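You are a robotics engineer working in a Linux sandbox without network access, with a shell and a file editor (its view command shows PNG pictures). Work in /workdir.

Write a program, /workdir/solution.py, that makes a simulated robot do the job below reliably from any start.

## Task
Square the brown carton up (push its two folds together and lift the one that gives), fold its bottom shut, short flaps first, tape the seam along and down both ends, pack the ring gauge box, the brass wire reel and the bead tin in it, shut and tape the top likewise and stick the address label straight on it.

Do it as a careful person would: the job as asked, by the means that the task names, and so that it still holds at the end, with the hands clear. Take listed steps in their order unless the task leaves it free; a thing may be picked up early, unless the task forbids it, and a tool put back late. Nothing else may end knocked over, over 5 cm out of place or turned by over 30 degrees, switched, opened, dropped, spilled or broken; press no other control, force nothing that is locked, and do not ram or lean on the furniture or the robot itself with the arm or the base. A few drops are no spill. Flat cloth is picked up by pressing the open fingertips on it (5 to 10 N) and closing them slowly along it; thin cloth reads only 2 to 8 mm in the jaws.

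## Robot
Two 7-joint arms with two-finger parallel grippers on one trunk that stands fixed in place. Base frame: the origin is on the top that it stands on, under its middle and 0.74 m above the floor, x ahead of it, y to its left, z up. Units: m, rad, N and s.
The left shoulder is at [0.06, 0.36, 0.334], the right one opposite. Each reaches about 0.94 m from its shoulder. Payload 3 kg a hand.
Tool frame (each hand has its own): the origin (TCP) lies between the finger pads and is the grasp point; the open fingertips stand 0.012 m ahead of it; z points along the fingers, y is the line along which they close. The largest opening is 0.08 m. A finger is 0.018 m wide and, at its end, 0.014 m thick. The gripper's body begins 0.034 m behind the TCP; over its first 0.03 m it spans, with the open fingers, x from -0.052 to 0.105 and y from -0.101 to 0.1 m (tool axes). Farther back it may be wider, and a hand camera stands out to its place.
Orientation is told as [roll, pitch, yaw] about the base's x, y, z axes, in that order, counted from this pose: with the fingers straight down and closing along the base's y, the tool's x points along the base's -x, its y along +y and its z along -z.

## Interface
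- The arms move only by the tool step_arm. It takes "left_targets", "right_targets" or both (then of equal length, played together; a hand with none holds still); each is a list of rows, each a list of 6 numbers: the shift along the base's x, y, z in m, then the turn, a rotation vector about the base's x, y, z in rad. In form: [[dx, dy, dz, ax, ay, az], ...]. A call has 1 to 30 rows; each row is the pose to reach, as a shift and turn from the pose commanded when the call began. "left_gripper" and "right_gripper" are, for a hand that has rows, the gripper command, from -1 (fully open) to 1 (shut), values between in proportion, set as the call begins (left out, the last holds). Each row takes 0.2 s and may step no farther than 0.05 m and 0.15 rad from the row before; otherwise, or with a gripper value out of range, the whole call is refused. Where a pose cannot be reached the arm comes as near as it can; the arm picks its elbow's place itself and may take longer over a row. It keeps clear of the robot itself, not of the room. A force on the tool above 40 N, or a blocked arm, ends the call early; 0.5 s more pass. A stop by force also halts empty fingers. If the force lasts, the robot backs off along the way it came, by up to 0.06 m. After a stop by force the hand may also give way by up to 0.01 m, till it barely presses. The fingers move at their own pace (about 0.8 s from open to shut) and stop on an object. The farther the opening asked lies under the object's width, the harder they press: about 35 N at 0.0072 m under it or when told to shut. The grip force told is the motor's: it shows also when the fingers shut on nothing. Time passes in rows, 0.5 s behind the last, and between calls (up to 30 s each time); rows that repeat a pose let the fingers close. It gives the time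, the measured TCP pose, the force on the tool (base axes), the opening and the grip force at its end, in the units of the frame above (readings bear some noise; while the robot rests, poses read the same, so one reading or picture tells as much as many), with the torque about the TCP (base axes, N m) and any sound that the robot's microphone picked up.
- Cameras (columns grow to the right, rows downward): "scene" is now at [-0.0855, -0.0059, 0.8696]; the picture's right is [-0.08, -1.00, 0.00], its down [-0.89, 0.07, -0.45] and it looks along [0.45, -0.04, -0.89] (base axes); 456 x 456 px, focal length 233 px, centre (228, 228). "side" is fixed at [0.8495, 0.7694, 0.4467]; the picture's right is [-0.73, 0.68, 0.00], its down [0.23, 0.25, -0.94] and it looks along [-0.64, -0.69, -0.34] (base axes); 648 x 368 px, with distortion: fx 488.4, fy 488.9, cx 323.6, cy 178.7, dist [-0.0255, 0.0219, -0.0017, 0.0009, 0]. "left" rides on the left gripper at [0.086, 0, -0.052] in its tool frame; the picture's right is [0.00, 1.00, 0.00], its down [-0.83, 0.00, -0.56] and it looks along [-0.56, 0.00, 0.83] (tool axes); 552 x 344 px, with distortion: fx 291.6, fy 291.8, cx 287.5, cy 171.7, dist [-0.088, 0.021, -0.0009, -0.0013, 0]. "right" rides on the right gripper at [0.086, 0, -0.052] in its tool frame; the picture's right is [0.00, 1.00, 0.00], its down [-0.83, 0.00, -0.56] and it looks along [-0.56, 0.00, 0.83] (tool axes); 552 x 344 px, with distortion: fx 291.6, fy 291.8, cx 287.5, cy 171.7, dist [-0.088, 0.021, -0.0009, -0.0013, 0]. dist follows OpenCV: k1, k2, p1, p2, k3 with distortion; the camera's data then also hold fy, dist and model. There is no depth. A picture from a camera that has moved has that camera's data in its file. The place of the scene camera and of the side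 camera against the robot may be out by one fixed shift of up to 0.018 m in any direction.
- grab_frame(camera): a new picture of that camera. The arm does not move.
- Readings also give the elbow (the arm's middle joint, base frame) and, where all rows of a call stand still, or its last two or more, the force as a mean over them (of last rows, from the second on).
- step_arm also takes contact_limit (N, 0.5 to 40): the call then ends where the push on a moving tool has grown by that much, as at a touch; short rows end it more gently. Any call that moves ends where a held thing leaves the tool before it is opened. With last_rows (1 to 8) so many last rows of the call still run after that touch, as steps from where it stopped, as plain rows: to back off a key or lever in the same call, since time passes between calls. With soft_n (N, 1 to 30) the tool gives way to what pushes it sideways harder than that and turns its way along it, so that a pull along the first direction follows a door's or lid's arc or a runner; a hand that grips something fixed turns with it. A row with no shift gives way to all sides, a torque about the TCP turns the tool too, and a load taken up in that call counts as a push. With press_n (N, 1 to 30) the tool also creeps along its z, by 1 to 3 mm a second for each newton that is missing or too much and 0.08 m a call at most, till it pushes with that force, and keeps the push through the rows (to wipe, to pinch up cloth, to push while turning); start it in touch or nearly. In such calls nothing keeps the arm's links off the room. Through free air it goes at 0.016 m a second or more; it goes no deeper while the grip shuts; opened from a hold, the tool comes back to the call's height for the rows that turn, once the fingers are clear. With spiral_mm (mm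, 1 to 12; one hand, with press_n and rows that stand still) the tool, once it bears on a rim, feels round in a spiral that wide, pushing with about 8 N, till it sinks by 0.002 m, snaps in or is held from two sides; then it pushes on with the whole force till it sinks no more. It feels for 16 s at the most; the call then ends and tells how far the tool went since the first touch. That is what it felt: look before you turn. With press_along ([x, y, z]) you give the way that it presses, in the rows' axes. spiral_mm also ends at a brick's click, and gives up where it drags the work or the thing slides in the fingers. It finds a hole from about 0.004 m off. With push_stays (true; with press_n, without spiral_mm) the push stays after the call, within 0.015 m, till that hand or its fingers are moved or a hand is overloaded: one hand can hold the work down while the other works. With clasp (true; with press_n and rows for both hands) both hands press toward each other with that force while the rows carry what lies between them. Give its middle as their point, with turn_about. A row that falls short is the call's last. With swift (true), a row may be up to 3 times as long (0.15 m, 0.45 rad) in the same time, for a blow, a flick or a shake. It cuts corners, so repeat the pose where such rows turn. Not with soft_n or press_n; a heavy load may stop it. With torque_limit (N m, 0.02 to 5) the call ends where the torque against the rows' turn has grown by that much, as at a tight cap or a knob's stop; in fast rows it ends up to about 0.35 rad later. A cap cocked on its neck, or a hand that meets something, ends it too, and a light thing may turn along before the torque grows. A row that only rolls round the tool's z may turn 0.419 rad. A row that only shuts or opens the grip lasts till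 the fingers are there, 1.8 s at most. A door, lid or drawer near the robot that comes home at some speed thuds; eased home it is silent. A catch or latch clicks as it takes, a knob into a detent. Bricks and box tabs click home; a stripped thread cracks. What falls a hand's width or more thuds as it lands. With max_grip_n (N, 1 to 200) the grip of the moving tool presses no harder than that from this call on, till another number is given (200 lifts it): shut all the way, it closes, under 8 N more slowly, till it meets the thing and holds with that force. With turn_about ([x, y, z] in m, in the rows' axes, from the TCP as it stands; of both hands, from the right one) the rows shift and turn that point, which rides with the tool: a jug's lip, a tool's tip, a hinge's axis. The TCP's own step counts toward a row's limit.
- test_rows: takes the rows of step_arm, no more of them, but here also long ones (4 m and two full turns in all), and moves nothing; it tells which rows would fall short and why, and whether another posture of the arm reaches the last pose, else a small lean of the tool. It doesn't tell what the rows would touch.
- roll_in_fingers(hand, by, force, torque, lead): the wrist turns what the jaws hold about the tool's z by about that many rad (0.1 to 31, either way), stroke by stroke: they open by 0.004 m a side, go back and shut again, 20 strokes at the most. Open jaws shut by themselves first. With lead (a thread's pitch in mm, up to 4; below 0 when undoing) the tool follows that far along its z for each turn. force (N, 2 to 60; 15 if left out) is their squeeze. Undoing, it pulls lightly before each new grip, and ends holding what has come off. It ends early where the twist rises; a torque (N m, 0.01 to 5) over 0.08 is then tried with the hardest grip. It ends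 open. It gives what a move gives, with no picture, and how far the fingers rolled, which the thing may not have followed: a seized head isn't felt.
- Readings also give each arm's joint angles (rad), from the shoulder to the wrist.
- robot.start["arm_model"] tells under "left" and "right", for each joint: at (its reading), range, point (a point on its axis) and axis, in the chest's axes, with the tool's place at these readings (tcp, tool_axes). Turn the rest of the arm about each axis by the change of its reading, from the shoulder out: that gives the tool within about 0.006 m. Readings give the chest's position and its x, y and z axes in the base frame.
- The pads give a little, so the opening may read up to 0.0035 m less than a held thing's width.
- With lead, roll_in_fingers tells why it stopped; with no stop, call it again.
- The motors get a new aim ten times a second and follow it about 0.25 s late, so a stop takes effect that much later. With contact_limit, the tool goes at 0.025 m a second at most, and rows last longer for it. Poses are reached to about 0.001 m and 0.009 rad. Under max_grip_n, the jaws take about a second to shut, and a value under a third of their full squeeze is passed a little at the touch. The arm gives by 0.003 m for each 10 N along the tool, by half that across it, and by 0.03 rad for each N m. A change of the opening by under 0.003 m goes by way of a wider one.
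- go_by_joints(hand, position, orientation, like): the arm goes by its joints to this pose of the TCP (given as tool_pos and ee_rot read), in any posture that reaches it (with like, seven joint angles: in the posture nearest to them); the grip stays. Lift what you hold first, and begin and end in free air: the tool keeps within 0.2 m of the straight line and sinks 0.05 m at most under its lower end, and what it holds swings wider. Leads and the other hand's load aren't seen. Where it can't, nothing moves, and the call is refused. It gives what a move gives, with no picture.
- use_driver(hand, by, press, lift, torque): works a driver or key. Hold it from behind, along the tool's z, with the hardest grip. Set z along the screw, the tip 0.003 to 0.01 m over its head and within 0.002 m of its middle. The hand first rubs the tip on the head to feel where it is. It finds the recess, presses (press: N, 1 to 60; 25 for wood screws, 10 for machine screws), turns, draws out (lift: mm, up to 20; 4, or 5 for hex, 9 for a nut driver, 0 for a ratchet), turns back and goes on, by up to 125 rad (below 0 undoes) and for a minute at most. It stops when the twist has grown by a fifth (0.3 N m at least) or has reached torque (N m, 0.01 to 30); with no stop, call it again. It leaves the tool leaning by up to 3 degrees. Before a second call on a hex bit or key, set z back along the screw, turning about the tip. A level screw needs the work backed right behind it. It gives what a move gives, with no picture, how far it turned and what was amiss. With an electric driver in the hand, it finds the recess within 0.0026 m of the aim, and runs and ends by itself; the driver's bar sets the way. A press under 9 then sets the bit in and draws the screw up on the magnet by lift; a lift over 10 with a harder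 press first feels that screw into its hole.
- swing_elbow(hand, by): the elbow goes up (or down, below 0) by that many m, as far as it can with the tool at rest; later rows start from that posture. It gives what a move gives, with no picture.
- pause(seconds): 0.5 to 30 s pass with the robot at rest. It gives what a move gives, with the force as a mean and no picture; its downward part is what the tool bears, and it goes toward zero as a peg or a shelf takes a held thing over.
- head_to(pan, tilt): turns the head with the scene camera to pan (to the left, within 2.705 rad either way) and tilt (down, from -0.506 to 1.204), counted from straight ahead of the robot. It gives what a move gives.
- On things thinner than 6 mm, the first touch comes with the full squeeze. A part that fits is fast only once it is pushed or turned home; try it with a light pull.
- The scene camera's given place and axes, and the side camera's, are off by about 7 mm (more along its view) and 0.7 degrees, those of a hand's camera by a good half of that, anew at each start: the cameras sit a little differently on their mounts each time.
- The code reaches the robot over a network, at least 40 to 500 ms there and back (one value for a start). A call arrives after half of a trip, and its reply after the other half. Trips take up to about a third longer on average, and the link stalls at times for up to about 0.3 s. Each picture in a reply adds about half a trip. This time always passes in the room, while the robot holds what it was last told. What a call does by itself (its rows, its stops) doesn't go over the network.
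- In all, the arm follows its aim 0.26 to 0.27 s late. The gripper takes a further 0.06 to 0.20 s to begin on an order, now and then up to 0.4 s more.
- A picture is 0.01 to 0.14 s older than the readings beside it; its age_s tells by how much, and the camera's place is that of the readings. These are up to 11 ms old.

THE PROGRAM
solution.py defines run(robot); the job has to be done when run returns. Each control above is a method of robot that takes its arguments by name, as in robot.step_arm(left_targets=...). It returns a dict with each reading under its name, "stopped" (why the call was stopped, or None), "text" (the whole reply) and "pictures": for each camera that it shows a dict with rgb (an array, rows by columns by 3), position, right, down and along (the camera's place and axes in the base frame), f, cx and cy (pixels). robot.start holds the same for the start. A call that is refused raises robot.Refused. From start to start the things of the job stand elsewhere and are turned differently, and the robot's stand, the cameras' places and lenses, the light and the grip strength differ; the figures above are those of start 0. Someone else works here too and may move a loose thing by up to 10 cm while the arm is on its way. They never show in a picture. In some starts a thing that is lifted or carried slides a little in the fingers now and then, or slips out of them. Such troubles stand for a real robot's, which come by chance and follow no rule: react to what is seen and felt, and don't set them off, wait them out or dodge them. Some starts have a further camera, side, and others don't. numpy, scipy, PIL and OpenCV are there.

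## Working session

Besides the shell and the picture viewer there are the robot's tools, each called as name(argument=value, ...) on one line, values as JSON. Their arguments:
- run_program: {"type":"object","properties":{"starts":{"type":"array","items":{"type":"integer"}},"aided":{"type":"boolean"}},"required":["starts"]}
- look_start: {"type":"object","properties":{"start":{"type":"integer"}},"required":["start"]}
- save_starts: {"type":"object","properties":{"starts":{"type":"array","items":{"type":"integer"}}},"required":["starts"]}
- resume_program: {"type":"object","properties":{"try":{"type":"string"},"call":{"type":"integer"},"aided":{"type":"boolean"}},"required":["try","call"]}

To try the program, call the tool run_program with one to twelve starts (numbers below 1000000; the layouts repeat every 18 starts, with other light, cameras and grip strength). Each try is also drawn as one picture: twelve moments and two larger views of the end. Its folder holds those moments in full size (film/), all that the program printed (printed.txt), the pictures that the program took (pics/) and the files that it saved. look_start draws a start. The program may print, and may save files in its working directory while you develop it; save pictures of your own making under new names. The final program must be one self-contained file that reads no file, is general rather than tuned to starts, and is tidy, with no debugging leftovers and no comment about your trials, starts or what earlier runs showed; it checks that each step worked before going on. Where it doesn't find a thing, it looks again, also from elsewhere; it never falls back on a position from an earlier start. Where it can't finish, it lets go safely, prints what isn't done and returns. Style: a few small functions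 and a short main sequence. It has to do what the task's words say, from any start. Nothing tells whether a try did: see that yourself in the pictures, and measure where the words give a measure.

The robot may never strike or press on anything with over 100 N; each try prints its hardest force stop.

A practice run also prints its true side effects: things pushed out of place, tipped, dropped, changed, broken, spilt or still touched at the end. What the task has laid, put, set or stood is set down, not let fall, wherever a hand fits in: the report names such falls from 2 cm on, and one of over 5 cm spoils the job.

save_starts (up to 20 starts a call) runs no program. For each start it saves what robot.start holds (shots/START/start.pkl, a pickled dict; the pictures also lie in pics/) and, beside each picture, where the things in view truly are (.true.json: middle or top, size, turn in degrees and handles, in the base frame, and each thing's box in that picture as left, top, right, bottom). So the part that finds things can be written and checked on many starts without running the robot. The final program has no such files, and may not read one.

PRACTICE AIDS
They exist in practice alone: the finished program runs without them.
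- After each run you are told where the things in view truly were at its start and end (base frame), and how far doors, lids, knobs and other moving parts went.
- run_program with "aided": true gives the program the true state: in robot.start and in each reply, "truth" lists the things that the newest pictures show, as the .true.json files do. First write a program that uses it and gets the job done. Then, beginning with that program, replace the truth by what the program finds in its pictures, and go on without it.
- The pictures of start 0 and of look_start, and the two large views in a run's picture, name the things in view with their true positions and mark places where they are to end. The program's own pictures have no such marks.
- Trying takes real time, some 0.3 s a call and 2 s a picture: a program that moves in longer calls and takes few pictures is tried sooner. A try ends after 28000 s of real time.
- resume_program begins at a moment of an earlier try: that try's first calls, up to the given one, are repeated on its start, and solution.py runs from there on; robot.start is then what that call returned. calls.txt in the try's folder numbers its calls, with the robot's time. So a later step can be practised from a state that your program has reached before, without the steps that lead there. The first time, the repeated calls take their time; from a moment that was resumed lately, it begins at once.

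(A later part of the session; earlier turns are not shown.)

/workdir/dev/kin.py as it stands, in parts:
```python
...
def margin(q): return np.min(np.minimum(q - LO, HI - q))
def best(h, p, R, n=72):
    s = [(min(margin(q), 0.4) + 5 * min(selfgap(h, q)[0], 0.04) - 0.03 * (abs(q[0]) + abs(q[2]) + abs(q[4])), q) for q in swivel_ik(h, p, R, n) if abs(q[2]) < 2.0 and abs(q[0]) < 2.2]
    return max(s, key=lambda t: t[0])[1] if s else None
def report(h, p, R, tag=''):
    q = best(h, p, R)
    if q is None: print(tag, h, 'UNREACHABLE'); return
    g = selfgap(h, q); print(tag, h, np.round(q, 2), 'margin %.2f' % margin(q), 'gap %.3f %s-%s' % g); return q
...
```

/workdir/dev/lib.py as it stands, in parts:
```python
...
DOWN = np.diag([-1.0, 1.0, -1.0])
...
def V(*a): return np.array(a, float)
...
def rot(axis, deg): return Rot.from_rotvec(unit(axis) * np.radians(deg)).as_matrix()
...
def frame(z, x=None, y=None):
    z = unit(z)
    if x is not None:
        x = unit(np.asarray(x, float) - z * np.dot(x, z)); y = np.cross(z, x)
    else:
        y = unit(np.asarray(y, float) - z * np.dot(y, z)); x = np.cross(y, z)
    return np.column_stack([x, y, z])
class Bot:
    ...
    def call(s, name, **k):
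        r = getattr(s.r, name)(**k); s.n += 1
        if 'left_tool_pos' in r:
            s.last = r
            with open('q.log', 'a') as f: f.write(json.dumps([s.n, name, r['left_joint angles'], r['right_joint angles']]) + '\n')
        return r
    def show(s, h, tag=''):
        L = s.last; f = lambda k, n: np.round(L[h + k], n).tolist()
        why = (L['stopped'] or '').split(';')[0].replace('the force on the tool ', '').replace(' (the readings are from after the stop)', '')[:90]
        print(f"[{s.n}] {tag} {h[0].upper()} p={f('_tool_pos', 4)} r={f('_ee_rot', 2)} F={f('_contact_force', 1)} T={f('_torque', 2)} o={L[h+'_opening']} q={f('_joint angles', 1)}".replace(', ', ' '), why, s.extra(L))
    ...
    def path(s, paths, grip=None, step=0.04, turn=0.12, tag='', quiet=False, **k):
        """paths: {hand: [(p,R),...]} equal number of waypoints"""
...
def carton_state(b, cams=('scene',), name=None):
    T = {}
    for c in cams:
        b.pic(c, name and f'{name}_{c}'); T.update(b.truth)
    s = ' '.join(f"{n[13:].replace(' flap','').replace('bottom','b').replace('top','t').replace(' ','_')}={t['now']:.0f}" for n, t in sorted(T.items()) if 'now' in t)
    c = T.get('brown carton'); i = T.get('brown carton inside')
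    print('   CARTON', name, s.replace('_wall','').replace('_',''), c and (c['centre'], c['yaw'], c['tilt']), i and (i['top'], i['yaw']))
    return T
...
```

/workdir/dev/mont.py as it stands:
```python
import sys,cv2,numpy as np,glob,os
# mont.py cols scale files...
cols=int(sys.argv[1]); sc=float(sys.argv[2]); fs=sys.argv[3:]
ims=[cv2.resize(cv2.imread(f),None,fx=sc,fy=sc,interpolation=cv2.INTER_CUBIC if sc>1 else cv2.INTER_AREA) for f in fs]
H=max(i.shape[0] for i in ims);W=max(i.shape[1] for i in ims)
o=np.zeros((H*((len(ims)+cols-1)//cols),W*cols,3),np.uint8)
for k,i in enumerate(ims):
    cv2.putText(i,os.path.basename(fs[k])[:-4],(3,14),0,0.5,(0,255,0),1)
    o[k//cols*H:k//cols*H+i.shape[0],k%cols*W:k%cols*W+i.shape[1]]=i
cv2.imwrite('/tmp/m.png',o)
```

View /workdir/runs/013_start7/film.png

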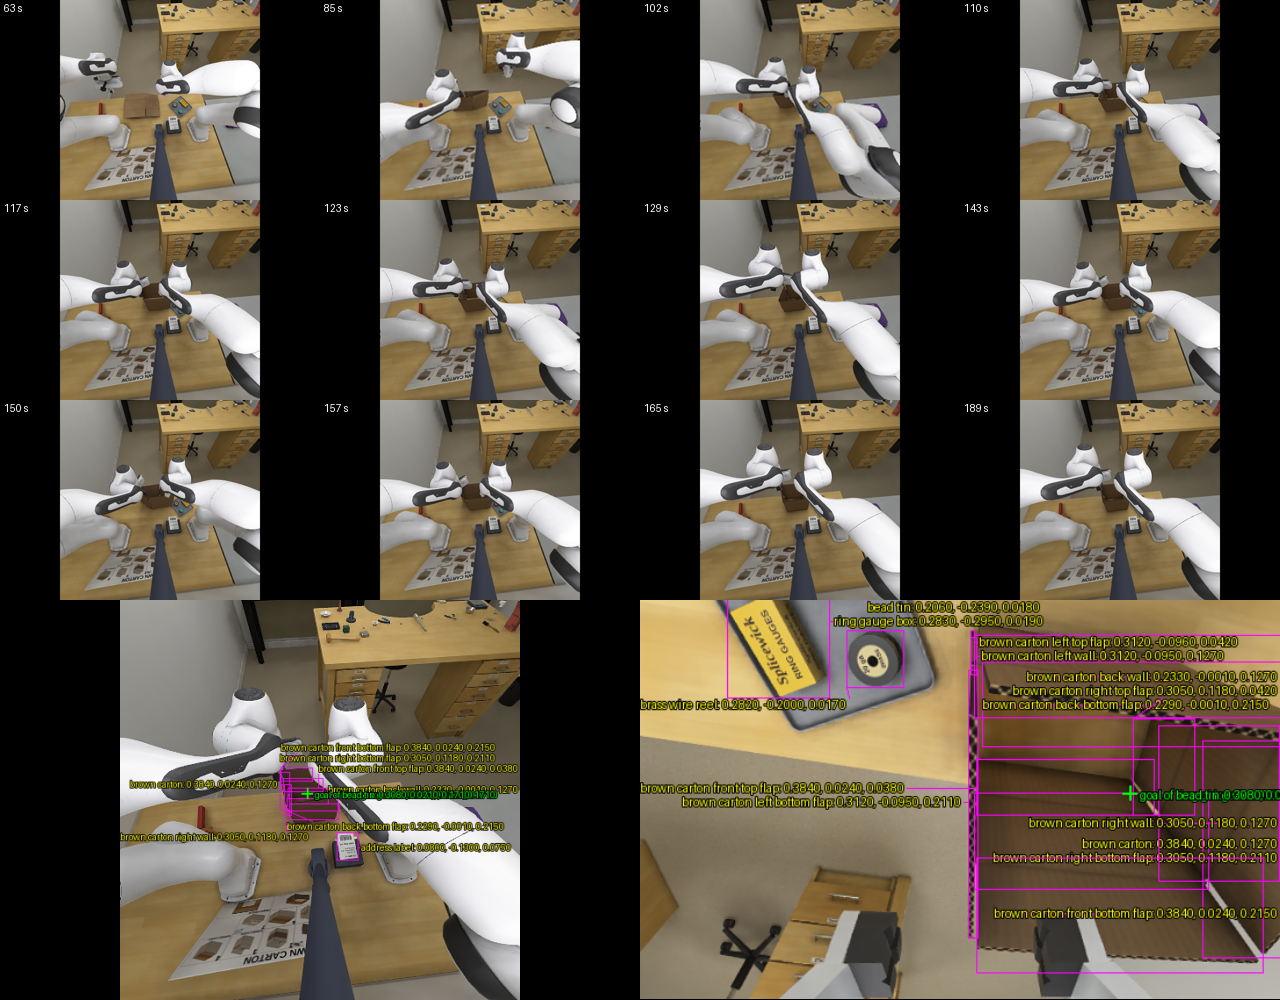

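```bash
cd /workdir
tail -1 runs/013_start7/calls.txt
cat > dev/box.py <<'E'
from lib import *
def poses(c,psi,th,o=0.03,be=6,z=0.0):
    el=rot(Z,psi)@X; es=rot(Z,th)@el; out={}
    for h,s in (('left',1),('right',-1)):
        n=s*np.cross(es,Z); up=np.cos(np.radians(be))*Z+np.sin(np.radians(be))*n
        out[h]=(c+s*(0.105*el-o*es)+0.002*n+V(0,0,0.173+z)+0.063*up, frame(-up,x=es))
    return out
def state(b,name,cams=('scene','side','left')):
    T=carton_state(b,cams,name)
    th=T['brown carton left wall']['now'] if 'brown carton left wall' in T else T['brown carton right wall']['now'] if 'brown carton right wall' in T else 180-T['brown carton back wall']['now']
    i=T.get('brown carton inside'); psi=(i or T['brown carton'])['yaw']; el=rot(Z,psi)@X
    if 'brown carton' in T: c=V(*T['brown carton']['centre'])+0.002*rot(Z,90)@el+0.075*rot(Z,th)@el
    else: c=V(*i['top'])+0.075*(rot(Z,th)@el-rot(Z,90)@el)
    c[2]=0; return c,psi,th
def go(b,seq,**k): return b.path({h:[s[h] for s in seq] for h in seq[0]},**k)
def sd(a): return np.sin(np.radians(a))
def cd(a): return np.cos(np.radians(a))
def touch(point,normal,R,opening=0.0):
    """TCP for which the fingertip block touches the plane (point, outward normal) at 'point'"""
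    n=R.T@normal; w=np.clip(-n*6,-1,1)
    return point-R@V(0.009*w[0],(0.014+opening/2)*w[1],0.012)
E
cat > solution.py <<'E'
import sys; sys.path.insert(0,'/workdir/dev')
from box import *
def run(robot):
    b=Bot(robot)
    c,psi,th=state(b,None); el=rot(Z,psi)@X; es=rot(Z,th)@el
    P=poses(c,psi,th,be=0,o=0)
    R=frame(-cd(30)*Z+sd(30)*es,x=es); n=-np.cross(es,Z); H=c-0.105*el+0.025*es+V(0,0,0.173)
    def push(ph,L=0.045):
        d=cd(ph)*Z-sd(ph)*n; m=cd(ph)*n+sd(ph)*Z
        return touch(H+L*d+0.004*m,m,R),R
    b.path({'left':[(P['left'][0]+0.07*Z,P['left'][1]),P['left']],'right':[(push(0)[0]+0.02*n+0.1*Z,R),(push(0)[0]+0.02*n,R)]},grip={'left':0.04,'right':0.0},quiet=True)
    b.path({'left':[P['left']]*4},grip={'left':0},quiet=True)
    last=0
    for top in (30,60,90,110,125):
        b.path({'right':[push(a) for a in range(last,top+1,5)]+[push(top)]*2},tag=f'{top}'); carton_state(b,('side','right'))
        b.path({'right':[push(a) for a in range(top,max(-10,top-55),-10)]},quiet=True); last=max(0,top-50); carton_state(b,('side','right'),f'r{top}')
E
```

```text
107 188.5 s grab_frame
```

resume_program(try="013_start7", call=107, aided=true)

```text
start 7: the program ran to its end; ended at 229 s after 35 calls; force stops 6, the hardest at 53 N; side effects: kit carton left bottom is still touched; kit carton right bottom is still touched; picture: runs/014_start7/film.png
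truly, at the start (base frame, m): brown carton middle [0.254, 0.135, 0.002], turned 90.0 degrees; ring gauge box middle [0.279, -0.278, 0.019], turned -148.0 degrees; brown carton inside top [0.299, 0.135, 0.079], turned 90.0 degrees; brass wire reel middle [0.27, -0.184, 0.017], turned -148.0 degrees; bead tin middle [0.197, -0.229, 0.018], turned -148.0 degrees; address label middle [0.08, -0.13, 0.075], turned 90.0 degrees; brown carton front bottom flap middle [0.343, 0.135, 0.002], turned to 0.0 degrees (shut 90.0, open 0.0); brown carton left bottom flap middle [0.339, 0.105, 0.008], turned to 0.0 degrees (shut 90.0, open 0.0); brown carton back bottom flap middle [0.343, 0.285, 0.011], turned to 0.0 degrees (shut 90.0, open 0.0); brown carton left wall middle [0.254, 0.105, 0.008], turned to 2.0 degrees (shut 90.0, open 0.0)
truly, at the end (base frame, m): brown carton middle [0.39, 0.041, 0.127], turned 94.0 degrees; ring gauge box middle [0.285, -0.296, 0.019], turned -154.0 degrees; brown carton inside top [0.314, 0.035, 0.171], turned 94.0 degrees; brass wire reel middle [0.285, -0.201, 0.017], turned -154.0 degrees; bead tin middle [0.209, -0.239, 0.018], turned -154.0 degrees; address label middle [0.08, -0.13, 0.075], turned 90.0 degrees; brown carton right bottom flap middle [0.306, 0.139, 0.211], turned to -2.0 degrees (shut 90.0, open 0.0); brown carton left bottom flap middle [0.317, -0.039, 0.181], turned to 77.9 degrees (shut 90.0, open 0.0); brown carton left wall middle [0.322, -0.076, 0.126], turned to 93.4 degrees (shut 90.0, open 0.0); brown carton back bottom flap middle [0.234, 0.02, 0.215], turned to -6.2 degrees (shut 90.0, open 0.0); brown carton right wall middle [0.306, 0.137, 0.126], turned to 93.4 degrees (shut 90.0, open 0.0); brown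 carton back wall middle [0.238, 0.02, 0.126], turned to 86.6 degrees (shut 90.0, open 0.0); brown carton front bottom flap middle [0.39, 0.041, 0.215], turned to 0.1 degrees (shut 90.0, open 0.0); brown carton left top flap middle [0.322, -0.077, 0.042], turned to -1.0 degrees (shut 90.0, open 0.0); brown carton back top flap middle [0.238, 0.02, 0.038], turned to 0.1 degrees (shut 90.0, open 0.0); brown carton right top flap middle [0.306, 0.137, 0.042], turned to 1.0 degrees (shut 90.0, open 0.0)
truly, parts that move: brown carton front bottom flap turns from 90 (shut) to 0 (open) degrees: 0 at the start, 0 to 0.1 on the way, 0.1 at the end; brown carton left bottom flap turns from 90 (shut) to 0 (open) degrees: 0 at the start, -6.8 to 78 on the way, 77.9 at the end; brown carton back bottom flap turns from 90 (shut) to 0 (open) degrees: 0 at the start, -8.3 to 0 on the way, -6.2 at the end; brown carton left wall turns from 90 (shut) to 0 (open) degrees: 2 at the start, 2 to 135 on the way, 93.4 at the end; brown carton right bottom flap turns from 90 (shut) to 0 (open) degrees: -0.1 at the start, -6.1 to 2.9 on the way, -2 at the end; brown carton back wall turns from 90 (shut) to 0 (open) degrees: 162.2 at the start, 45 to 162.2 on the way, 86.6 at the end; brown carton right wall turns from 90 (shut) to 0 (open) degrees: 17.8 at the start, 17.8 to 135 on the way, 93.4 at the end; brown carton right top flap turns from 90 (shut) to 0 (open) degrees: 1.2 at the start, 1 to 1.2 on the way, 1 at the end
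8 rightb=0 rightt=1 right=98 ([0.384, 0.028, 0.128], 91.0, 90) ([0.307, 0.027, 0.172], 91.0)
   CARTON r60 backb=-5 backt=-1 back=81 frontb=0 leftb=22 leftt=-1 left=99 rightb=0 rightt=1 right=99 ([0.383, 0.024, 0.127], 90.0, 90) ([0.306, 0.024, 0.172], 90.0)
[18] 90 R p=[0.2879 -0.0744 0.2148] r=[0.14 0.47 0.2] F=[-0.1 0.4 4.5] T=[-0.05 -0.03 0.07] o=0.0008 q=[-0.3 -0.3 1.0 2.6 0.6 1.2 0.1] stopped in row 14 (right hand): passed its limit at 41 N (hand on the other arm) 
   CARTON None backb=-6 backt=-1 back=83 frontb=0 leftb=50 leftt=-1 left=97 rightb=0 rightt=1 right=97 ([0.386, 0.03, 0.127], 92.0, 90) ([0.31, 0.027, 0.171], 92.0)
[21]  R p=[0.2892 -0.0727 0.2128] r=[0.13 0.48 0.2] F=[0.7 -1.9 3.1] T=[0.04 0.01 -0.02] o=0.0002 q=[-0.3 -0.3 1.0 2.5 0.6 1.2 0.1] stopped in row 2 (right hand): passed its limit at 40 N 
   CARTON r90 backb=-6 backt=-1 back=84 frontb=0 leftb=54 leftt=-1 left=96 rightb=-1 rightt=1 right=96 ([0.387, 0.031, 0.127], 92.0, 90) ([0.31, 0.028, 0.171], 92.0)
[24] 110 R p=[0.2883 -0.0686 0.2055] r=[0.13 0.48 0.19] F=[3.1 -2.2 5.9] T=[0.01 -0.04 -0.09] o=0.0002 q=[-0.3 -0.3 1.1 2.5 0.6 1.2 0.2] stopped in row 12 (right hand): passed its limit at 40 N (hand on the other arm) 
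   CARTON None backb=-8 backt=1 back=84 frontb=0 leftb=63 leftt=-1 left=96 rightb=-2 rightt=1 right=96 ([0.388, 0.034, 0.126], 93.0, 90) ([0.311, 0.03, 0.171], 93.0)
[27]  R p=[0.2891 -0.0634 0.2003] r=[0.12 0.49 0.18] F=[3.1 -3.5 4.8] T=[0.41 -0.01 -0.2] o=0.0002 q=[-0.3 -0.2 1.1 2.5 0.6 1.2 0.2] stopped in row 2 (right hand): passed its limit at 53 N (hand on the other arm) 
   CARTON r110 backb=-8 backt=0 back=85 frontb=0 leftb=71 leftt=-1 left=95 rightb=-2 rightt=1 right=95 ([0.388, 0.035, 0.126], 93.0, 90) ([0.311, 0.031, 0.171], 93.0)
[30] 125 R p=[0.2856 -0.0643 0.2008] r=[0.09 0.5 0.18] F=[2.6 -0.9 4.8] T=[0.03 -0.04 -0.04] o=0.0002 q=[-0.3 -0.2 1.1 2.5 0.6 1.2 0.2] stopped in row 8 (right hand): passed its limit at 40 N (hand on the other arm) 
   CARTON None backb=-7 backt=0 back=85 frontb=0 leftb=69 leftt=-1 left=95 rightb=-2 rightt=1 right=95 ([0.389, 0.039, 0.126], 93.0, 90) ([0.312, 0.035, 0.171], 93.0)
[33]  R p=[0.2881 -0.06 0.1955] r=[0.1 0.49 0.18] F=[2.4 -0.1 3.8] T=[0.06 -0.01 -0.08] o=0.0002 q=[-0.3 -0.2 1.1 2.5 0.6 1.2 0.2] stopped in row 2 (right hand): passed its limit at 46 N 
   CARTON r125 backb=-6 backt=0 back=87 frontb=0 leftb=78 leftt=-1 left=93 rightb=-2 rightt=1 right=93 ([0.39, 0.041, 0.127], 94.0, 90) ([0.314, 0.035, 0.171], 94.0)
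```

```bash
cd /workdir; cut -c1-250 runs/014_start7/printed.txt | head -12 | sed 's/backt.*leftb/leftb/'; python dev/mont.py 2 0.9 runs/014_start7/{r30,r90}_side.png runs/014_start7/{r30,r90}_right.png
```

```text
   CARTON None backb=-5 back=82 frontb=0 frontt=1 leftb=1 leftt=-1 left=98 rightb=-0 rightt=1 right=98 ([0.386, 0.023, 0.127], 91.0, 90) ([0.309, 0.021, 0.171], 91.0)
[6] 30 R p=[0.2839 -0.0939 0.2281] r=[-0.0 0.52 0.15] F=[0.3 -5.8 -0.4] T=[-0.02 -0.02 -0.03] o=0.0001 q=[-0.3 -0.4 1.0 2.5 0.5 1.4 0.2]  
   CARTON None backb=-5 leftb=21 leftt=-1 left=99 rightb=3 rightt=1 right=99 ([0.381, 0.026, 0.129], 89.0, 90) ([0.305, 0.028, 0.173], 89.0)
   CARTON r30 backb=-5 leftb=8 leftt=-1 left=98 rightb=0 rightt=1 right=98 ([0.385, 0.025, 0.127], 91.0, 90) ([0.308, 0.023, 0.172], 91.0)
[12] 60 R p=[0.2856 -0.0785 0.2173] r=[0.1 0.49 0.18] F=[-1.0 -25.8 14.4] T=[2.89 -0.43 -0.51] o=0.0001 q=[-0.3 -0.3 1.0 2.5 0.6 1.3 0.2]  
   CARTON None backb=-5 leftb=46 leftt=-1 left=98 rightb=0 rightt=1 right=98 ([0.384, 0.028, 0.128], 91.0, 90) ([0.307, 0.027, 0.172], 91.0)
   CARTON r60 backb=-5 leftb=22 leftt=-1 left=99 rightb=0 rightt=1 right=99 ([0.383, 0.024, 0.127], 90.0, 90) ([0.306, 0.024, 0.172], 90.0)
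[18] 90 R p=[0.2879 -0.0744 0.2148] r=[0.14 0.47 0.2] F=[-0.1 0.4 4.5] T=[-0.05 -0.03 0.07] o=0.0008 q=[-0.3 -0.3 1.0 2.6 0.6 1.2 0.1] stopped in row 14 (right hand): passed its limit at 41 N (hand on the other arm) 
   CARTON None backb=-6 leftb=50 leftt=-1 left=97 rightb=0 rightt=1 right=97 ([0.386, 0.03, 0.127], 92.0, 90) ([0.31, 0.027, 0.171], 92.0)
[21]  R p=[0.2892 -0.0727 0.2128] r=[0.13 0.48 0.2] F=[0.7 -1.9 3.1] T=[0.04 0.01 -0.02] o=0.0002 q=[-0.3 -0.3 1.0 2.5 0.6 1.2 0.1] stopped in row 2 (right hand): passed its limit at 40 N 
   CARTON r90 backb=-6 leftb=54 leftt=-1 left=96 rightb=-1 rightt=1 right=96 ([0.387, 0.031, 0.127], 92.0, 90) ([0.31, 0.028, 0.171], 92.0)
[24] 110 R p=[0.2883 -0.0686 0.2055] r=[0.13 0.48 0.19] F=[3.1 -2.2 5.9] T=[0.01 -0.04 -0.09] o=0.0002 q=[-0.3 -0.3 1.1 2.5 0.6 1.2 0.2] stopped in row 12 (right hand): passed its limit at 40 N (hand on the other arm) 
```

View /tmp/m.png

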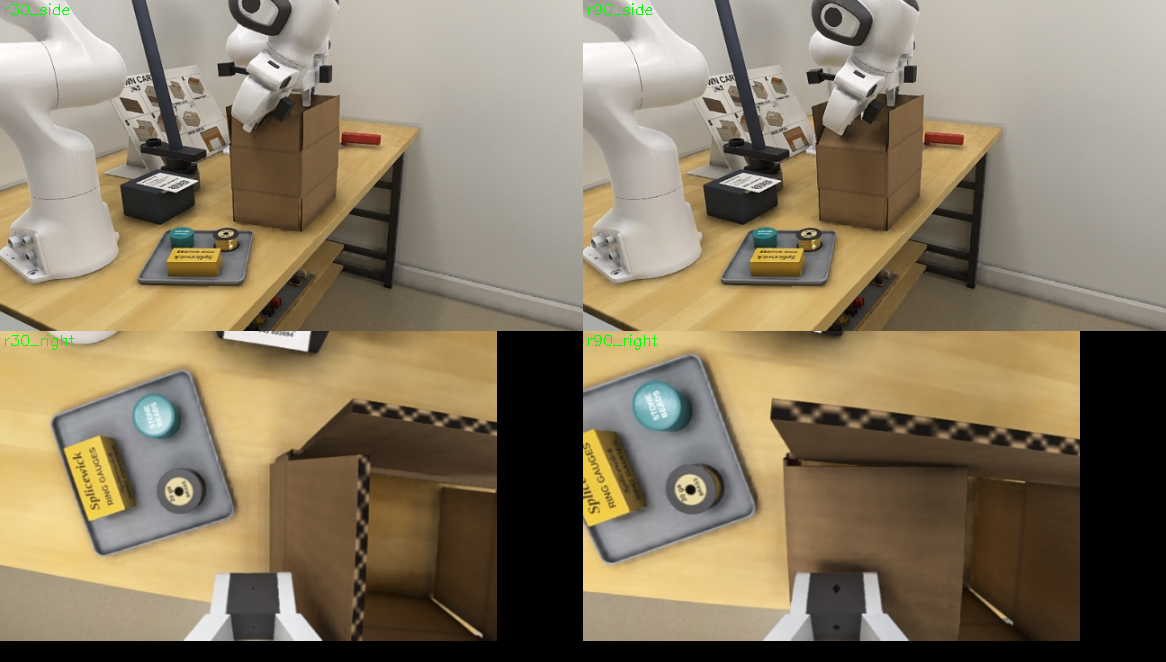

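```bash
cd /workdir
cat > dev/geo.py <<'E'
"""box models + sampled clearance"""
from lib import *
import itertools
def box(lo,hi,R=np.eye(3),p=np.zeros(3)):
    lo,hi=V(*lo),V(*hi); return (p+R@((lo+hi)/2),R,np.abs(hi-lo)/2)
def hand(p,R,opening=0.0,fingers=True):
    o=opening/2; d={'body':((-.023,-.1,-.105),(.023,.1,-.034)),'blk':((-.053,-.02,-.083),(-.02,.02,-.046)),'cam':((.075,-.02,-.083),(.11,.02,-.05)),'stalk':((.02,-.008,-.105),(.08,.008,-.08)),
      'wrist':((-.044,-.02,-.25),(.044,.02,-.107)),'wrist2':((-.02,-.044,-.25),(.02,.044,-.107)),'wrist3':((-.035,-.035,-.25),(.035,.035,-.107))}
    if fingers:
        for s in (1,-1):
            d[f'tip{s}']=((-.009,s*o,-.008),(.009,s*(o+.014),.012)); d[f'fin{s}']=((-.01,s*(o+.006),-.034),(.01,s*(o+.025),-.014))
    return {k:box(a,b,R,p) for k,(a,b) in d.items()}
def pts(b,n=0.012):
    c,R,h=b; g=[np.linspace(-v,v,max(2,int(2*v/n)+1)) for v in h]; P=np.array(np.meshgrid(*g)).reshape(3,-1).T
    P=P[(np.abs(np.abs(P)-h)<1e-9).any(1)]; return P@R.T+c
def sdf(b,P):
    c,R,h=b; q=np.abs((P-c)@R)-h; return np.linalg.norm(np.maximum(q,0),axis=1)+np.minimum(q.max(1),0)
def gap(A,B,skip=()):
    out=(9,'','')
    for k,a in A.items():
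        if k.startswith(skip): continue
        for l,b in B.items():
            if l.startswith(skip) or np.linalg.norm(a[0]-b[0])-np.linalg.norm(a[2])-np.linalg.norm(b[2])>out[0]: continue
            out=min(out,(round(float(min(sdf(b,pts(a,.007)).min(),sdf(a,pts(b,.007)).min())),4),k,l))
    return out
def low(A): return min((round(float(c[2]-np.abs(R[2])@h),4),k) for k,(c,R,h) in A.items())
def carton(c,psi=90,rim=0.177,short=(0,0),long=(0,0)):
    """standing carton; rim = long flap hinge height; short=(-y end,+y end), long=(front,back) fold angles"""
    G=rot(Z,psi-90); c=V(c[0],c[1],0); d={}
    for s,a in zip((-1,1),short):
        d[f'swall{s}']=box((-.079,s*.105,0),(.079,s*.109,rim-.004),G,c)
        d[f'sflap{s}']=box((-.073,0,0),(.073,s*.004,.075),G@rot(X,s*a),c+G@V(0,s*.105,rim-.004))
    for s,a in zip((1,-1),long):
        d[f'lwall{s}']=box((s*.075,-.109,0),(s*.079,.109,rim),G,c)
        d[f'lflap{s}']=box((0,-.105,0),(s*.004,.105,.075),G@rot(Y,-s*a),c+G@V(s*.075,0,rim))
    return d
E
cat > /tmp/t.py <<'E'
from box import *
import geo,kin
c=V(.31,.01,0)
def push(s,ph,L,lam,lean,off):
    R=rot(X,-s*lam)@rot(Y,lean)@DOWN
    n=s*Y; H=c+0.105*n+V(-off,0,0.173)
    d=cd(ph)*Z-sd(ph)*n; m=cd(ph)*n+sd(ph)*Z
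    return touch(H+L*d+0.004*m,m,R),R
for lam,lean,off,L in ((35,0,0,.045),(35,20,.015,.045),(40,20,.015,.045),(35,30,.025,.045),(40,20,.015,.035),(30,20,.015,.035)):
  print('---',lam,lean,off,L)
  for ph in (0,60,90,110,125,140):
    l=push(1,ph,L,lam,lean,off); r=push(-1,ph,L,lam,lean,off); C=geo.carton(c,short=(ph,ph))
    q=kin.best('left',*l)
    print(ph,geo.gap(geo.hand(*l),geo.hand(*r)),geo.gap(geo.hand(*l),C,skip=('tip',)),None if q is None else (q.round(1),round(kin.margin(q),2)))
E
export PYTHONPATH=$PYTHONPATH:/workdir/dev; time python /tmp/t.py
```

```text
--- 35 0 0 0.045
0 (0.1299, 'body', 'body') (0.0059, 'fin-1', 'sflap1') (array([-1.3,  0.7,  1.9,  2.6,  2.7, -0.5, -2.2]), np.float64(0.12))
60 (0.013, 'body', 'body') (-0.0027, 'cam', 'lflap-1') (array([ 0.3, -0.5,  0.5,  2.9,  1.4,  0.6, -0.3]), np.float64(0.14))
90 (-0.008, 'body', 'body') (-0.004, 'cam', 'lflap-1') (array([ 0.2, -0.4,  0.6,  2.9,  1.5,  0.6, -0.4]), np.float64(0.18))
110 (-0.0065, 'body', 'body') (-0.005, 'stalk', 'lflap-1') (array([-0.8,  0.4,  1.3,  2.5, -2.5, -0.3, -3.3]), np.float64(0.28))
125 (-0.0013, 'body', 'body') (-0.004, 'cam', 'lflap-1') (array([-0.8,  0.4,  1.3,  2.5, -2.5, -0.3, -3.3]), np.float64(0.31))
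140 (0.012, 'body', 'body') (-0.0077, 'fin1', 'sflap1') (array([-0.9,  0.6,  1.6,  2.6,  2.5, -0.2, -1.9]), np.float64(0.33))
--- 35 20 0.015 0.045
0 (0.1212, 'body', 'body') (0.0048, 'fin-1', 'sflap1') (array([ 0. , -0.5,  0.4,  2.9,  1. ,  1.2, -0.3]), np.float64(0.17))
60 (0.0043, 'body', 'body') (0.0185, 'blk', 'lflap1') (array([-0.2, -0.5,  0.8,  2.8,  1.2,  1.2, -0.3]), np.float64(0.26))
90 (-0.0106, 'body', 'body') (0.0005, 'cam', 'lflap-1') (array([-0.1, -0.4,  0.8,  2.8,  1.2,  1. , -0.3]), np.float64(0.27))
110 (-0.0091, 'body', 'body') (-0.0094, 'cam', 'lflap-1') (array([ 0.2, -0.2,  0.5,  2.8,  1.2,  0.9, -0.3]), np.float64(0.26))
125 (-0.0049, 'body', 'body') (-0.0096, 'cam', 'lflap-1') (array([ 0.6, -0.2,  0. ,  2.8,  1.1,  0.8, -0.3]), np.float64(0.25))
140 (0.0004, 'body', 'body') (-0.008, 'body', 'swall1') (array([ 0. , -0.2,  0.6,  2.8,  1.2,  0.9, -0.4]), np.float64(0.26))
--- 40 20 0.015 0.045
0 (0.1357, 'body', 'body') (0.0071, 'fin-1', 'sflap1') (array([ 0.1, -0.5,  0.3,  2.9,  1. ,  1.1, -0.4]), np.float64(0.15))
60 (0.0108, 'body', 'body') (0.0185, 'blk', 'lflap1') (array([-0.2, -0.5,  0.8,  2.8,  1.3,  1.2, -0.4]), np.float64(0.25))
90 (-0.0012, 'body', 'body') (0.0014, 'cam', 'lflap-1') (array([ 0.1, -0.3,  0.5,  2.8,  1.2,  1. , -0.4]), np.float64(0.25))
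110 (-0.0006, 'body', 'body') (-0.0077, 'cam', 'lflap-1') (array([ 0.7, -0.2, -0. ,  2.8,  1.2,  0.8, -0.4]), np.float64(0.24))
125 (0.0046, 'body', 'body') (-0.006, 'body', 'swall1') (array([ 0.1, -0.2,  0.6,  2.8,  1.3,  0.9, -0.5]), np.float64(0.25))
140 (0.0168, 'body', 'body') (-0.0087, 'body', 'swall1') (array([ 0.8, -0.1, -0.2,  2.8,  1.2,  0.8, -0.5]), np.float64(0.25))
--- 35 30 0.025 0.045
0 (0.1148, 'body', 'body') (0.0036, 'fin-1', 'sflap1') (array([-0.9, -1.1,  1.2,  2.7,  1.3,  2.1, -0.7]), np.float64(0.32))
60 (-0.0006, 'body', 'body') (0.0144, 'blk', 'lflap1') (array([ 0.1, -0.3,  0.4,  2.7,  1. ,  1.2, -0.3]), np.float64(0.32))
90 (-0.0127, 'body', 'body') (0.0071, 'body', 'sflap1') (array([ 0.3, -0.2,  0.3,  2.7,  1. ,  1.1, -0.3]), np.float64(0.33))
110 (-0.012, 'body', 'body') (-0.0021, 'body', 'sflap1') (array([-0.2, -0.2,  0.8,  2.7,  1.1,  1.1, -0.3]), np.float64(0.34))
125 (-0.0065, 'body', 'body') (-0.0075, 'body', 'swall1') (array([ 0.1, -0.1,  0.6,  2.7,  1. ,  1. , -0.3]), np.float64(0.32))
140 (-0.002, 'body', 'body') (-0.0106, 'body', 'swall1') (array([ 0.8, -0.1, -0.2,  2.7,  1. ,  1. , -0.3]), np.float64(0.32))
--- 40 20 0.015 0.035
0 (0.1357, 'body', 'body') (0.0071, 'fin-1', 'sflap1') (array([-0.2, -0.5,  0.6,  2.9,  1.1,  1.2, -0.5]), np.float64(0.16))
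60 (0.0281, 'body', 'body') (0.0191, 'blk', 'lflap1') (array([-0.1, -0.4,  0.7,  2.8,  1.2,  1.1, -0.4]), np.float64(0.23))
90 (0.0148, 'body', 'body') (0.0074, 'cam', 'lflap-1') (array([ 0.2, -0.3,  0.4,  2.8,  1.2,  1. , -0.4]), np.float64(0.23))
110 (0.0162, 'body', 'body') (-0.001, 'cam', 'lflap-1') (array([ 0.6, -0.2,  0. ,  2.8,  1.2,  0.9, -0.4]), np.float64(0.22))
125 (0.021, 'body', 'body') (-0.0019, 'fin1', 'sflap1') (array([-0. , -0.2,  0.6,  2.8,  1.3,  1. , -0.5]), np.float64(0.24))
140 (0.0297, 'body', 'body') (-0.0079, 'fin1', 'sflap1') (array([ 0.4, -0.2,  0.2,  2.8,  1.2,  0.9, -0.5]), np.float64(0.24))
--- 30 20 0.015 0.035
0 (0.1075, 'body', 'body') (0.0025, 'fin-1', 'sflap1') (array([-0.7, -1. ,  1.1,  2.8,  1.3,  1.7, -0.5]), np.float64(0.23))
60 (0.0186, 'body', 'body') (0.0185, 'blk', 'lflap1') (array([-0.1, -0.4,  0.7,  2.8,  1.1,  1.1, -0.3]), np.float64(0.25))
90 (-0.0084, 'body', 'body') (0.005, 'cam', 'lflap-1') (array([-0.2, -0.4,  0.8,  2.8,  1.1,  1.1, -0.3]), np.float64(0.27))
110 (-0.0071, 'body', 'body') (-0.0041, 'cam', 'lflap-1') (array([-0. , -0.3,  0.7,  2.8,  1.1,  1. , -0.3]), np.float64(0.27))
125 (-0.0041, 'body', 'body') (-0.0086, 'cam', 'lflap-1') (array([ 0.1, -0.2,  0.6,  2.8,  1.1,  0.9, -0.3]), np.float64(0.26))
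140 (-0.0004, 'body', 'body') (-0.0074, 'cam', 'lflap-1') (array([ 0.3, -0.2,  0.3,  2.8,  1. ,  0.8, -0.3]), np.float64(0.25))
real	0m2.476s
user	0m2.369s
sys	0m0.132s
```

```bash
cd /workdir; cat > solution.py <<'E'
import sys; sys.path.insert(0,'/workdir/dev')
from box import *
def run(robot):
    b=Bot(robot)
    c,psi,th=state(b,None); G=rot(Z,psi-90+(th-90)/2); el=rot(Z,psi)@X
    def push(ph,L=0.035,out=0.0,up=0.0):
        o={}
        for h,s in (('left',1),('right',-1)):
            R=G@rot(X,-s*40)@rot(Y,20)@DOWN; n=s*G@Y; H=c+0.105*s*el+G@V(-0.015,0,0.173)
            d=cd(ph)*Z-sd(ph)*n; m=cd(ph)*n+sd(ph)*Z
            o[h]=(touch(H+L*d+0.004*m,m,R)+out*n+up*Z,R)
        return o
    go(b,[push(0,out=0.04,up=0.1),push(0,out=0.02)],grip={'left':0,'right':0})
    last=0
    for top,hold in ((85,0),(125,0),(125,15)):
        if not go(b,[push(a) for a in range(last,top+1,5)]+[push(top)]*2,tag=f'{top}'): return
        carton_state(b,('side','right'),f'p{top}')
        if hold: b.call('pause',seconds=hold); b.show('left')
        last=top-70
        go(b,[push(a) for a in range(top,last,-10)],quiet=True); carton_state(b,('side','right'),f'r{top}')
    b.call('pause',seconds=15); carton_state(b,('side','right'))
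    go(b,[push(0,out=0.02,up=0.1)],quiet=True)
E
```

```text
(no output)
```

resume_program(try="013_start7", call=107, aided=true)

```text
start 7: the program ran to its end; ended at 256 s after 27 calls; force stops 0; side effects: none; picture: runs/015_start7/film.png
truly, at the start (base frame, m): brown carton middle [0.254, 0.135, 0.002], turned 90.0 degrees; ring gauge box middle [0.279, -0.278, 0.019], turned -148.0 degrees; brown carton inside top [0.299, 0.135, 0.079], turned 90.0 degrees; brass wire reel middle [0.27, -0.184, 0.017], turned -148.0 degrees; bead tin middle [0.197, -0.229, 0.018], turned -148.0 degrees; address label middle [0.08, -0.13, 0.075], turned 90.0 degrees; brown carton front bottom flap middle [0.343, 0.135, 0.002], turned to 0.0 degrees (shut 90.0, open 0.0); brown carton left bottom flap middle [0.339, 0.105, 0.008], turned to 0.0 degrees (shut 90.0, open 0.0); brown carton back bottom flap middle [0.343, 0.285, 0.011], turned to 0.0 degrees (shut 90.0, open 0.0); brown carton left wall middle [0.254, 0.105, 0.008], turned to 2.0 degrees (shut 90.0, open 0.0)
truly, at the end (base frame, m): brown carton middle [0.387, 0.004, 0.127], turned 87.0 degrees; ring gauge box middle [0.285, -0.296, 0.019], turned -154.0 degrees; brown carton inside top [0.311, 0.007, 0.171], turned 87.0 degrees; brass wire reel middle [0.285, -0.201, 0.017], turned -154.0 degrees; bead tin middle [0.209, -0.239, 0.018], turned -154.0 degrees; address label middle [0.08, -0.13, 0.075], turned 90.0 degrees; brown carton left bottom flap middle [0.309, -0.06, 0.186], turned to 71.1 degrees (shut 90.0, open 0.0); brown carton right bottom flap middle [0.313, 0.081, 0.186], turned to 69.9 degrees (shut 90.0, open 0.0); brown carton back bottom flap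 middle [0.231, 0.018, 0.215], turned to -4.3 degrees (shut 90.0, open 0.0); brown carton left wall middle [0.305, -0.096, 0.127], turned to 87.5 degrees (shut 90.0, open 0.0); brown carton right wall middle [0.316, 0.117, 0.127], turned to 87.5 degrees (shut 90.0, open 0.0); brown carton front bottom flap middle [0.388, 0.003, 0.215], turned to -1.3 degrees (shut 90.0, open 0.0); brown carton back wall middle [0.234, 0.017, 0.127], turned to 92.5 degrees (shut 90.0, open 0.0); brown carton left top flap middle [0.305, -0.097, 0.042], turned to -1.0 degrees (shut 90.0, open 0.0); brown carton right top flap middle [0.316, 0.116, 0.042], turned to 1.0 degrees (shut 90.0, open 0.0); brown carton back top flap middle [0.235, 0.017, 0.038], turned to 0.6 degrees (shut 90.0, open 0.0)
truly, parts that move: brown carton front bottom flap turns from 90 (shut) to 0 (open) degrees: 0 at the start, -1.4 to 0.1 on the way, -1.3 at the end; brown carton left bottom flap turns from 90 (shut) to 0 (open) degrees: 0 at the start, 0 to 118.4 on the way, 71.1 at the end; brown carton back bottom flap turns from 90 (shut) to 0 (open) degrees: 0 at the start, -5.2 to 0 on the way, -4.3 at the end; brown carton left wall turns from 90 (shut) to 0 (open) degrees: 2 at the start, 2 to 97.7 on the way, 87.5 at the end; brown carton right bottom flap turns from 90 (shut) to 0 (open) degrees: -0.1 at the start, -0.1 to 116.5 on the way, 69.9 at the end; brown carton right wall turns from 90 (shut) to 0 (open) degrees: 97.7 at the start, 87.1 to 97.7 on the way, 87.5 at the end; brown carton back wall turns from 90 (shut) to 0 (open) degrees: 82.3 at the start, 82.3 to 92.9 on the way, 92.5 at the end; brown carton left top flap turns from 90 (shut) to 0 (open) degrees: -1 at the start, -1 to -1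 on the way, -1 at the end
=98 rightb=-0 rightt=1 right=98 ([0.386, 0.023, 0.127], 91.0, 90) ([0.309, 0.021, 0.171], 91.0)
[4]  L p=[0.2849 0.159 0.2107] r=[-0.72 0.27 -0.15] F=[-0.1 0.4 0.3] T=[-0.03 0.01 -0.03] o=0.0 q=[0.8 -0.6 -0.5 3.0 0.7 0.8 -0.2]  
[4]  R p=[0.294 -0.1401 0.2095] r=[0.73 0.26 0.32] F=[0.5 -0.2 0.1] T=[0.02 -0.01 -0.02] o=0.0 q=[-0.1 -0.4 0.5 2.8 1.0 1.2 -0.5]  
[5] 85 L p=[0.2924 0.0795 0.2015] r=[-0.72 0.27 -0.15] F=[-1.1 3.3 4.4] T=[0.06 -0.02 0.02] o=0.0 q=[1.1 -0.3 -0.5 2.9 1.0 0.7 -0.2]  
[5] 85 R p=[0.2895 -0.0609 0.2012] r=[0.72 0.26 0.31] F=[1.0 -6.0 4.4] T=[-0.12 -0.04 -0.01] o=0.0 q=[0.0 -0.3 0.6 2.8 1.2 1.0 -0.4]  
   CARTON p85 backb=-5 backt=-0 back=93 frontb=-1 leftb=76 leftt=-1 left=87 rightb=79 rightt=1 right=87 ([0.387, 0.007, 0.126], 88.0, 90) ([0.311, 0.009, 0.171], 88.0)
   CARTON r85 backb=-5 backt=-0 back=93 frontb=-1 leftb=40 leftt=-1 left=87 rightb=42 rightt=1 right=87 ([0.387, 0.007, 0.127], 89.0, 90) ([0.31, 0.009, 0.171], 89.0)
[11] 125 L p=[0.2958 0.0815 0.1774] r=[-0.72 0.27 -0.15] F=[-0.9 0.3 4.7] T=[-0.04 -0.01 -0.02] o=0.0 q=[1.1 -0.3 -0.5 2.8 1.1 0.7 -0.4]  
[11] 125 R p=[0.2936 -0.0613 0.1769] r=[0.73 0.26 0.31] F=[-0.6 -1.5 4.5] T=[-0.03 -0.03 0.02] o=0.0 q=[-0.0 -0.2 0.7 2.7 1.2 1.0 -0.5]  
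   CARTON p125 backb=-5 backt=-2 back=93 frontb=-1 leftb=117 leftt=-1 left=87 rightb=114 rightt=1 right=87 ([0.391, 0.004, 0.126], 88.0, 90) ([0.314, 0.007, 0.171], 88.0)
   CARTON r125 backb=-5 backt=0 back=92 frontb=-1 leftb=64 leftt=-1 left=88 rightb=63 rightt=1 right=88 ([0.387, 0.004, 0.127], 87.0, 90) ([0.311, 0.007, 0.171], 87.0)
[17] 125 L p=[0.2958 0.0821 0.1763] r=[-0.72 0.27 -0.15] F=[-1.2 -0.3 3.4] T=[0.01 -0.02 -0.01] o=0.0 q=[1.1 -0.2 -0.5 2.8 1.1 0.7 -0.4]  
[17] 125 R p=[0.2928 -0.0621 0.1765] r=[0.73 0.26 0.31] F=[-1.1 -1.6 4.7] T=[-0.02 0.02 -0.03] o=0.0 q=[0.0 -0.2 0.7 2.7 1.2 1.0 -0.5]  
   CARTON p125 backb=-4 backt=-2 back=93 frontb=-1 leftb=118 leftt=-1 left=87 rightb=116 rightt=1 right=87 ([0.391, 0.004, 0.126], 87.0, 90) ([0.314, 0.007, 0.171], 87.0)
[20]  L p=[0.2959 0.0819 0.1762] r=[-0.72 0.27 -0.15] F=[-1.0 -0.7 3.5] T=[0.01 -0.03 0.02] o=0.0 q=[1.1 -0.2 -0.5 2.8 1.1 0.7 -0.4]  
   CARTON r125 backb=-4 backt=1 back=92 frontb=-1 leftb=71 leftt=-1 left=88 rightb=70 rightt=1 right=88 ([0.387, 0.004, 0.127], 87.0, 90) ([0.311, 0.007, 0.171], 87.0)
   CARTON None backb=-4 backt=1 back=92 frontb=-1 leftb=71 leftt=-1 left=88 rightb=70 rightt=1 right=88 ([0.387, 0.004, 0.127], 87.0, 90) ([0.311, 0.007, 0.171], 87.0)
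```

```bash
cd /workdir; d=$(ls -d runs/* | tail -1); cut -c1-200 $d/printed.txt | head -8; python dev/mont.py 2 0.9 $d/{p125,r125}_side.png $d/{p125,r125}_right.png
```

```text
   CARTON None backb=-5 back=82 frontb=0 frontt=1 leftb=1 leftt=-1 left=98 rightb=-0 rightt=1 right=98 ([0.386, 0.023, 0.127], 91.0, 90) ([0.309, 0.021, 0.171], 91.0)
[4]  L p=[0.2849 0.159 0.2107] r=[-0.72 0.27 -0.15] F=[-0.1 0.4 0.3] T=[-0.03 0.01 -0.03] o=0.0 q=[0.8 -0.6 -0.5 3.0 0.7 0.8 -0.2]  
[4]  R p=[0.294 -0.1401 0.2095] r=[0.73 0.26 0.32] F=[0.5 -0.2 0.1] T=[0.02 -0.01 -0.02] o=0.0 q=[-0.1 -0.4 0.5 2.8 1.0 1.2 -0.5]  
[5] 85 L p=[0.2924 0.0795 0.2015] r=[-0.72 0.27 -0.15] F=[-1.1 3.3 4.4] T=[0.06 -0.02 0.02] o=0.0 q=[1.1 -0.3 -0.5 2.9 1.0 0.7 -0.2]  
[5] 85 R p=[0.2895 -0.0609 0.2012] r=[0.72 0.26 0.31] F=[1.0 -6.0 4.4] T=[-0.12 -0.04 -0.01] o=0.0 q=[0.0 -0.3 0.6 2.8 1.2 1.0 -0.4]  
   CARTON p85 backb=-5 backt=-0 back=93 frontb=-1 leftb=76 leftt=-1 left=87 rightb=79 rightt=1 right=87 ([0.387, 0.007, 0.126], 88.0, 90) ([0.311, 0.009, 0.171], 88.0)
   CARTON r85 backb=-5 backt=-0 back=93 frontb=-1 leftb=40 leftt=-1 left=87 rightb=42 rightt=1 right=87 ([0.387, 0.007, 0.127], 89.0, 90) ([0.31, 0.009, 0.171], 89.0)
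[11] 125 L p=[0.2958 0.0815 0.1774] r=[-0.72 0.27 -0.15] F=[-0.9 0.3 4.7] T=[-0.04 -0.01 -0.02] o=0.0 q=[1.1 -0.3 -0.5 2.8 1.1 0.7 -0.4]  
```

```bash
cd /workdir
tail -1 runs/015_start7/calls.txt
cat > /tmp/t.py <<'E'
from box import *
import geo,kin
for c,rim in ((V(.31,.01,0),.177),(V(.225,.1,0),.177),(V(.225,.1,0),.105)):
 def push(s,ph,L,lean):
    R=rot(Y,s*lean)@frame(-Z,x=s*X); n=s*X; H=c+0.075*n+V(0,0,rim)
    d=cd(ph)*Z-sd(ph)*n; m=cd(ph)*n+sd(ph)*Z
    return touch(H+L*d+0.004*m,m,R),R
 print(c,rim)
 for ph,L,lean in ((0,.06,12),(30,.055,12),(60,.045,18),(90,.04,23)):
    l=push(1,ph,L,lean); r=push(-1,ph,L,lean); C=geo.carton(c,rim=rim,short=(90,90),long=(ph,ph))
    print(ph,geo.gap(geo.hand(*l,.06),geo.hand(*r,.06)),geo.gap(geo.hand(*l,.06),C,skip=('tip',)))
    kin.report('left',*l); kin.report('right',*r)
E
export PYTHONPATH=$PYTHONPATH:/workdir/dev; python /tmp/t.py
```

```text
134 255.8 s step_arm
[0.31 0.01 0.  ] 0.177
0 (0.096, 'blk', 'blk') (0.0115, 'fin-1', 'lflap1')
 left [-0.61  0.06  1.37  2.26  0.11  1.02 -2.44] margin 0.77 gap 0.077 hand-l5b
 right [-0.02 -1.02  1.26  2.63  0.92  1.05  0.54] margin 0.40 gap 0.066 l6-pole
30 (0.04, 'blk', 'blk') (0.0167, 'fin-1', 'lflap1')
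 left [-0.41 -0.08  1.2   2.34  0.26  1.   -2.52] margin 0.70 gap 0.078 hand-l5b
 right [-0.02 -0.76  1.24  2.64  0.73  0.84  0.63] margin 0.39 gap 0.078 hand-l5b
60 (0.0282, 'blk', 'blk') (0.0252, 'fin-1', 'lflap1')
 left [ 0.85  0.03 -0.06  2.33  0.26  1.02 -2.52] margin 0.70 gap 0.078 hand-l5b
 right [-0.16 -1.03  1.43  2.64  1.03  0.88  0.46] margin 0.40 gap 0.078 l6-pole
90 (0.0012, 'blk', 'blk') (0.0235, 'fin-1', 'lflap1')
 left [ 0.2   0.08  0.6   2.34  0.28  1.04 -2.52] margin 0.69 gap 0.078 hand-l5b
 right [-0.23 -1.2   1.53  2.63  1.2   0.89  0.38] margin 0.41 gap 0.076 l6-pole
[0.225 0.1   0.   ] 0.177
0 (0.096, 'blk', 'blk') (0.0115, 'fin-1', 'lflap1')
 left [ 0.01 -0.46  0.72  2.63  0.48  1.09 -2.76] margin 0.40 gap 0.083 hand-l5b
 right [ 0.61 -0.2   0.85  2.48 -0.08  0.78  1.51] margin 0.56 gap 0.044 l6-pole
30 (0.04, 'blk', 'blk') (0.0167, 'fin-1', 'lflap1')
 left [-0.51 -1.13  1.19  2.63  1.03  1.57 -3.16] margin 0.41 gap 0.095 box-l5b
 right [ 0.36 -0.2   1.04  2.48 -0.05  0.73  1.43] margin 0.56 gap 0.064 l6-pole
60 (0.0282, 'blk', 'blk') (0.0252, 'fin-1', 'lflap1')
 left [-0.53 -1.04  1.26  2.63  1.04  1.57 -3.16] margin 0.40 gap 0.095 box-l5b
 right [-0.01 -0.3   1.42  2.5  -0.02  0.63  1.43] margin 0.53 gap 0.052 l6-pole
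90 (0.0012, 'blk', 'blk') (0.0235, 'fin-1', 'lflap1')
 left [-0.61 -1.23  1.32  2.63  1.15  1.79 -3.24] margin 0.40 gap 0.090 l5b-l2
 right [-0.18 -0.39  1.58  2.52 -0.01  0.56  1.43] margin 0.52 gap 0.052 l6-pole
[0.225 0.1   0.   ] 0.105
0 (0.096, 'blk', 'blk') (0.0115, 'fin-1', 'lflap1')
 left [-0.61 -0.87  1.39  2.63  1.04  1.26 -3.16] margin 0.41 gap 0.093 l5b-l2
 right [-0.26 -0.13  1.72  2.52 -0.15  0.58  1.59] margin 0.48 gap 0.043 l6-pole
30 (0.04, 'blk', 'blk') (0.0167, 'fin-1', 'lflap1')
 left [-0.58 -1.24  1.42  2.67  1.26  1.55 -3.24] margin 0.37 gap 0.072 l5b-l2
 right [-0.41 -0.21  1.83  2.52 -0.    0.54  1.43] margin 0.52 gap 0.056 l6-pole
60 (0.0282, 'blk', 'blk') (0.0252, 'fin-1', 'lflap1')
 left [-0.63 -1.1   1.49  2.66  1.24  1.5  -3.24] margin 0.38 gap 0.074 l5b-l2
 right [-0.5  -0.36  1.95  2.53  0.05  0.45  1.43] margin 0.51 gap 0.045 l6-pole
90 (0.0012, 'blk', 'blk') (0.0235, 'fin-1', 'lflap1')
 left [-0.65 -1.04  1.55  2.66  1.24  1.52 -3.24] margin 0.38 gap 0.073 l5b-l2
 right [-0.55 -0.47  2.    2.52  0.07  0.38  1.43] margin 0.51 gap 0.045 l6-pole
```

```bash
cd /workdir; cat > solution.py <<'E'
import sys; sys.path.insert(0,'/workdir/dev')
from box import *
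def run(robot):
    b=Bot(robot)
    c,psi,th=state(b,None); G=rot(Z,psi-90+(th-90)/2)
    def push(ph,out=0.0,up=0.0):
        o={}; L=np.interp(ph,[0,90],[.06,.04]); lean=np.interp(ph,[30,90],[12,28])
        for h,s in (('left',1),('right',-1)):
            R=G@rot(Y,s*lean)@frame(-Z,x=s*X); n=s*G@X; H=c+0.075*n+V(0,0,0.177)
            d=cd(ph)*Z-sd(ph)*n; m=cd(ph)*n+sd(ph)*Z
            o[h]=(touch(H+L*d+0.004*m,m,R)+out*n+up*Z,R)
        return o
    b.path({'left':[(V(0.46,0.15,0.33),frame(-Z,x=Y))],'right':[(V(0.25,-0.08,0.33),DOWN)]},grip={'left':0.06,'right':0.06},quiet=True)
    go(b,[push(0,out=0.02,up=0.08),push(0,out=0.02),push(0)])
    last=0
    for top in (20,40,65,90):
        ok=go(b,[push(a) for a in range(last,top+1,5)]+[push(top)]*2,tag=f'{top}',step=0.004)
        carton_state(b,('side','right','scene'),f'p{top}'); last=top
        if not ok: break
    b.call('pause',seconds=10)
    go(b,[push(a) for a in range(top,20,-10)]+[push(20,out=0.02,up=0.08)],quiet=True); carton_state(b,('side','right','scene'),f'r{top}')
E
```

```text
(no output)
```

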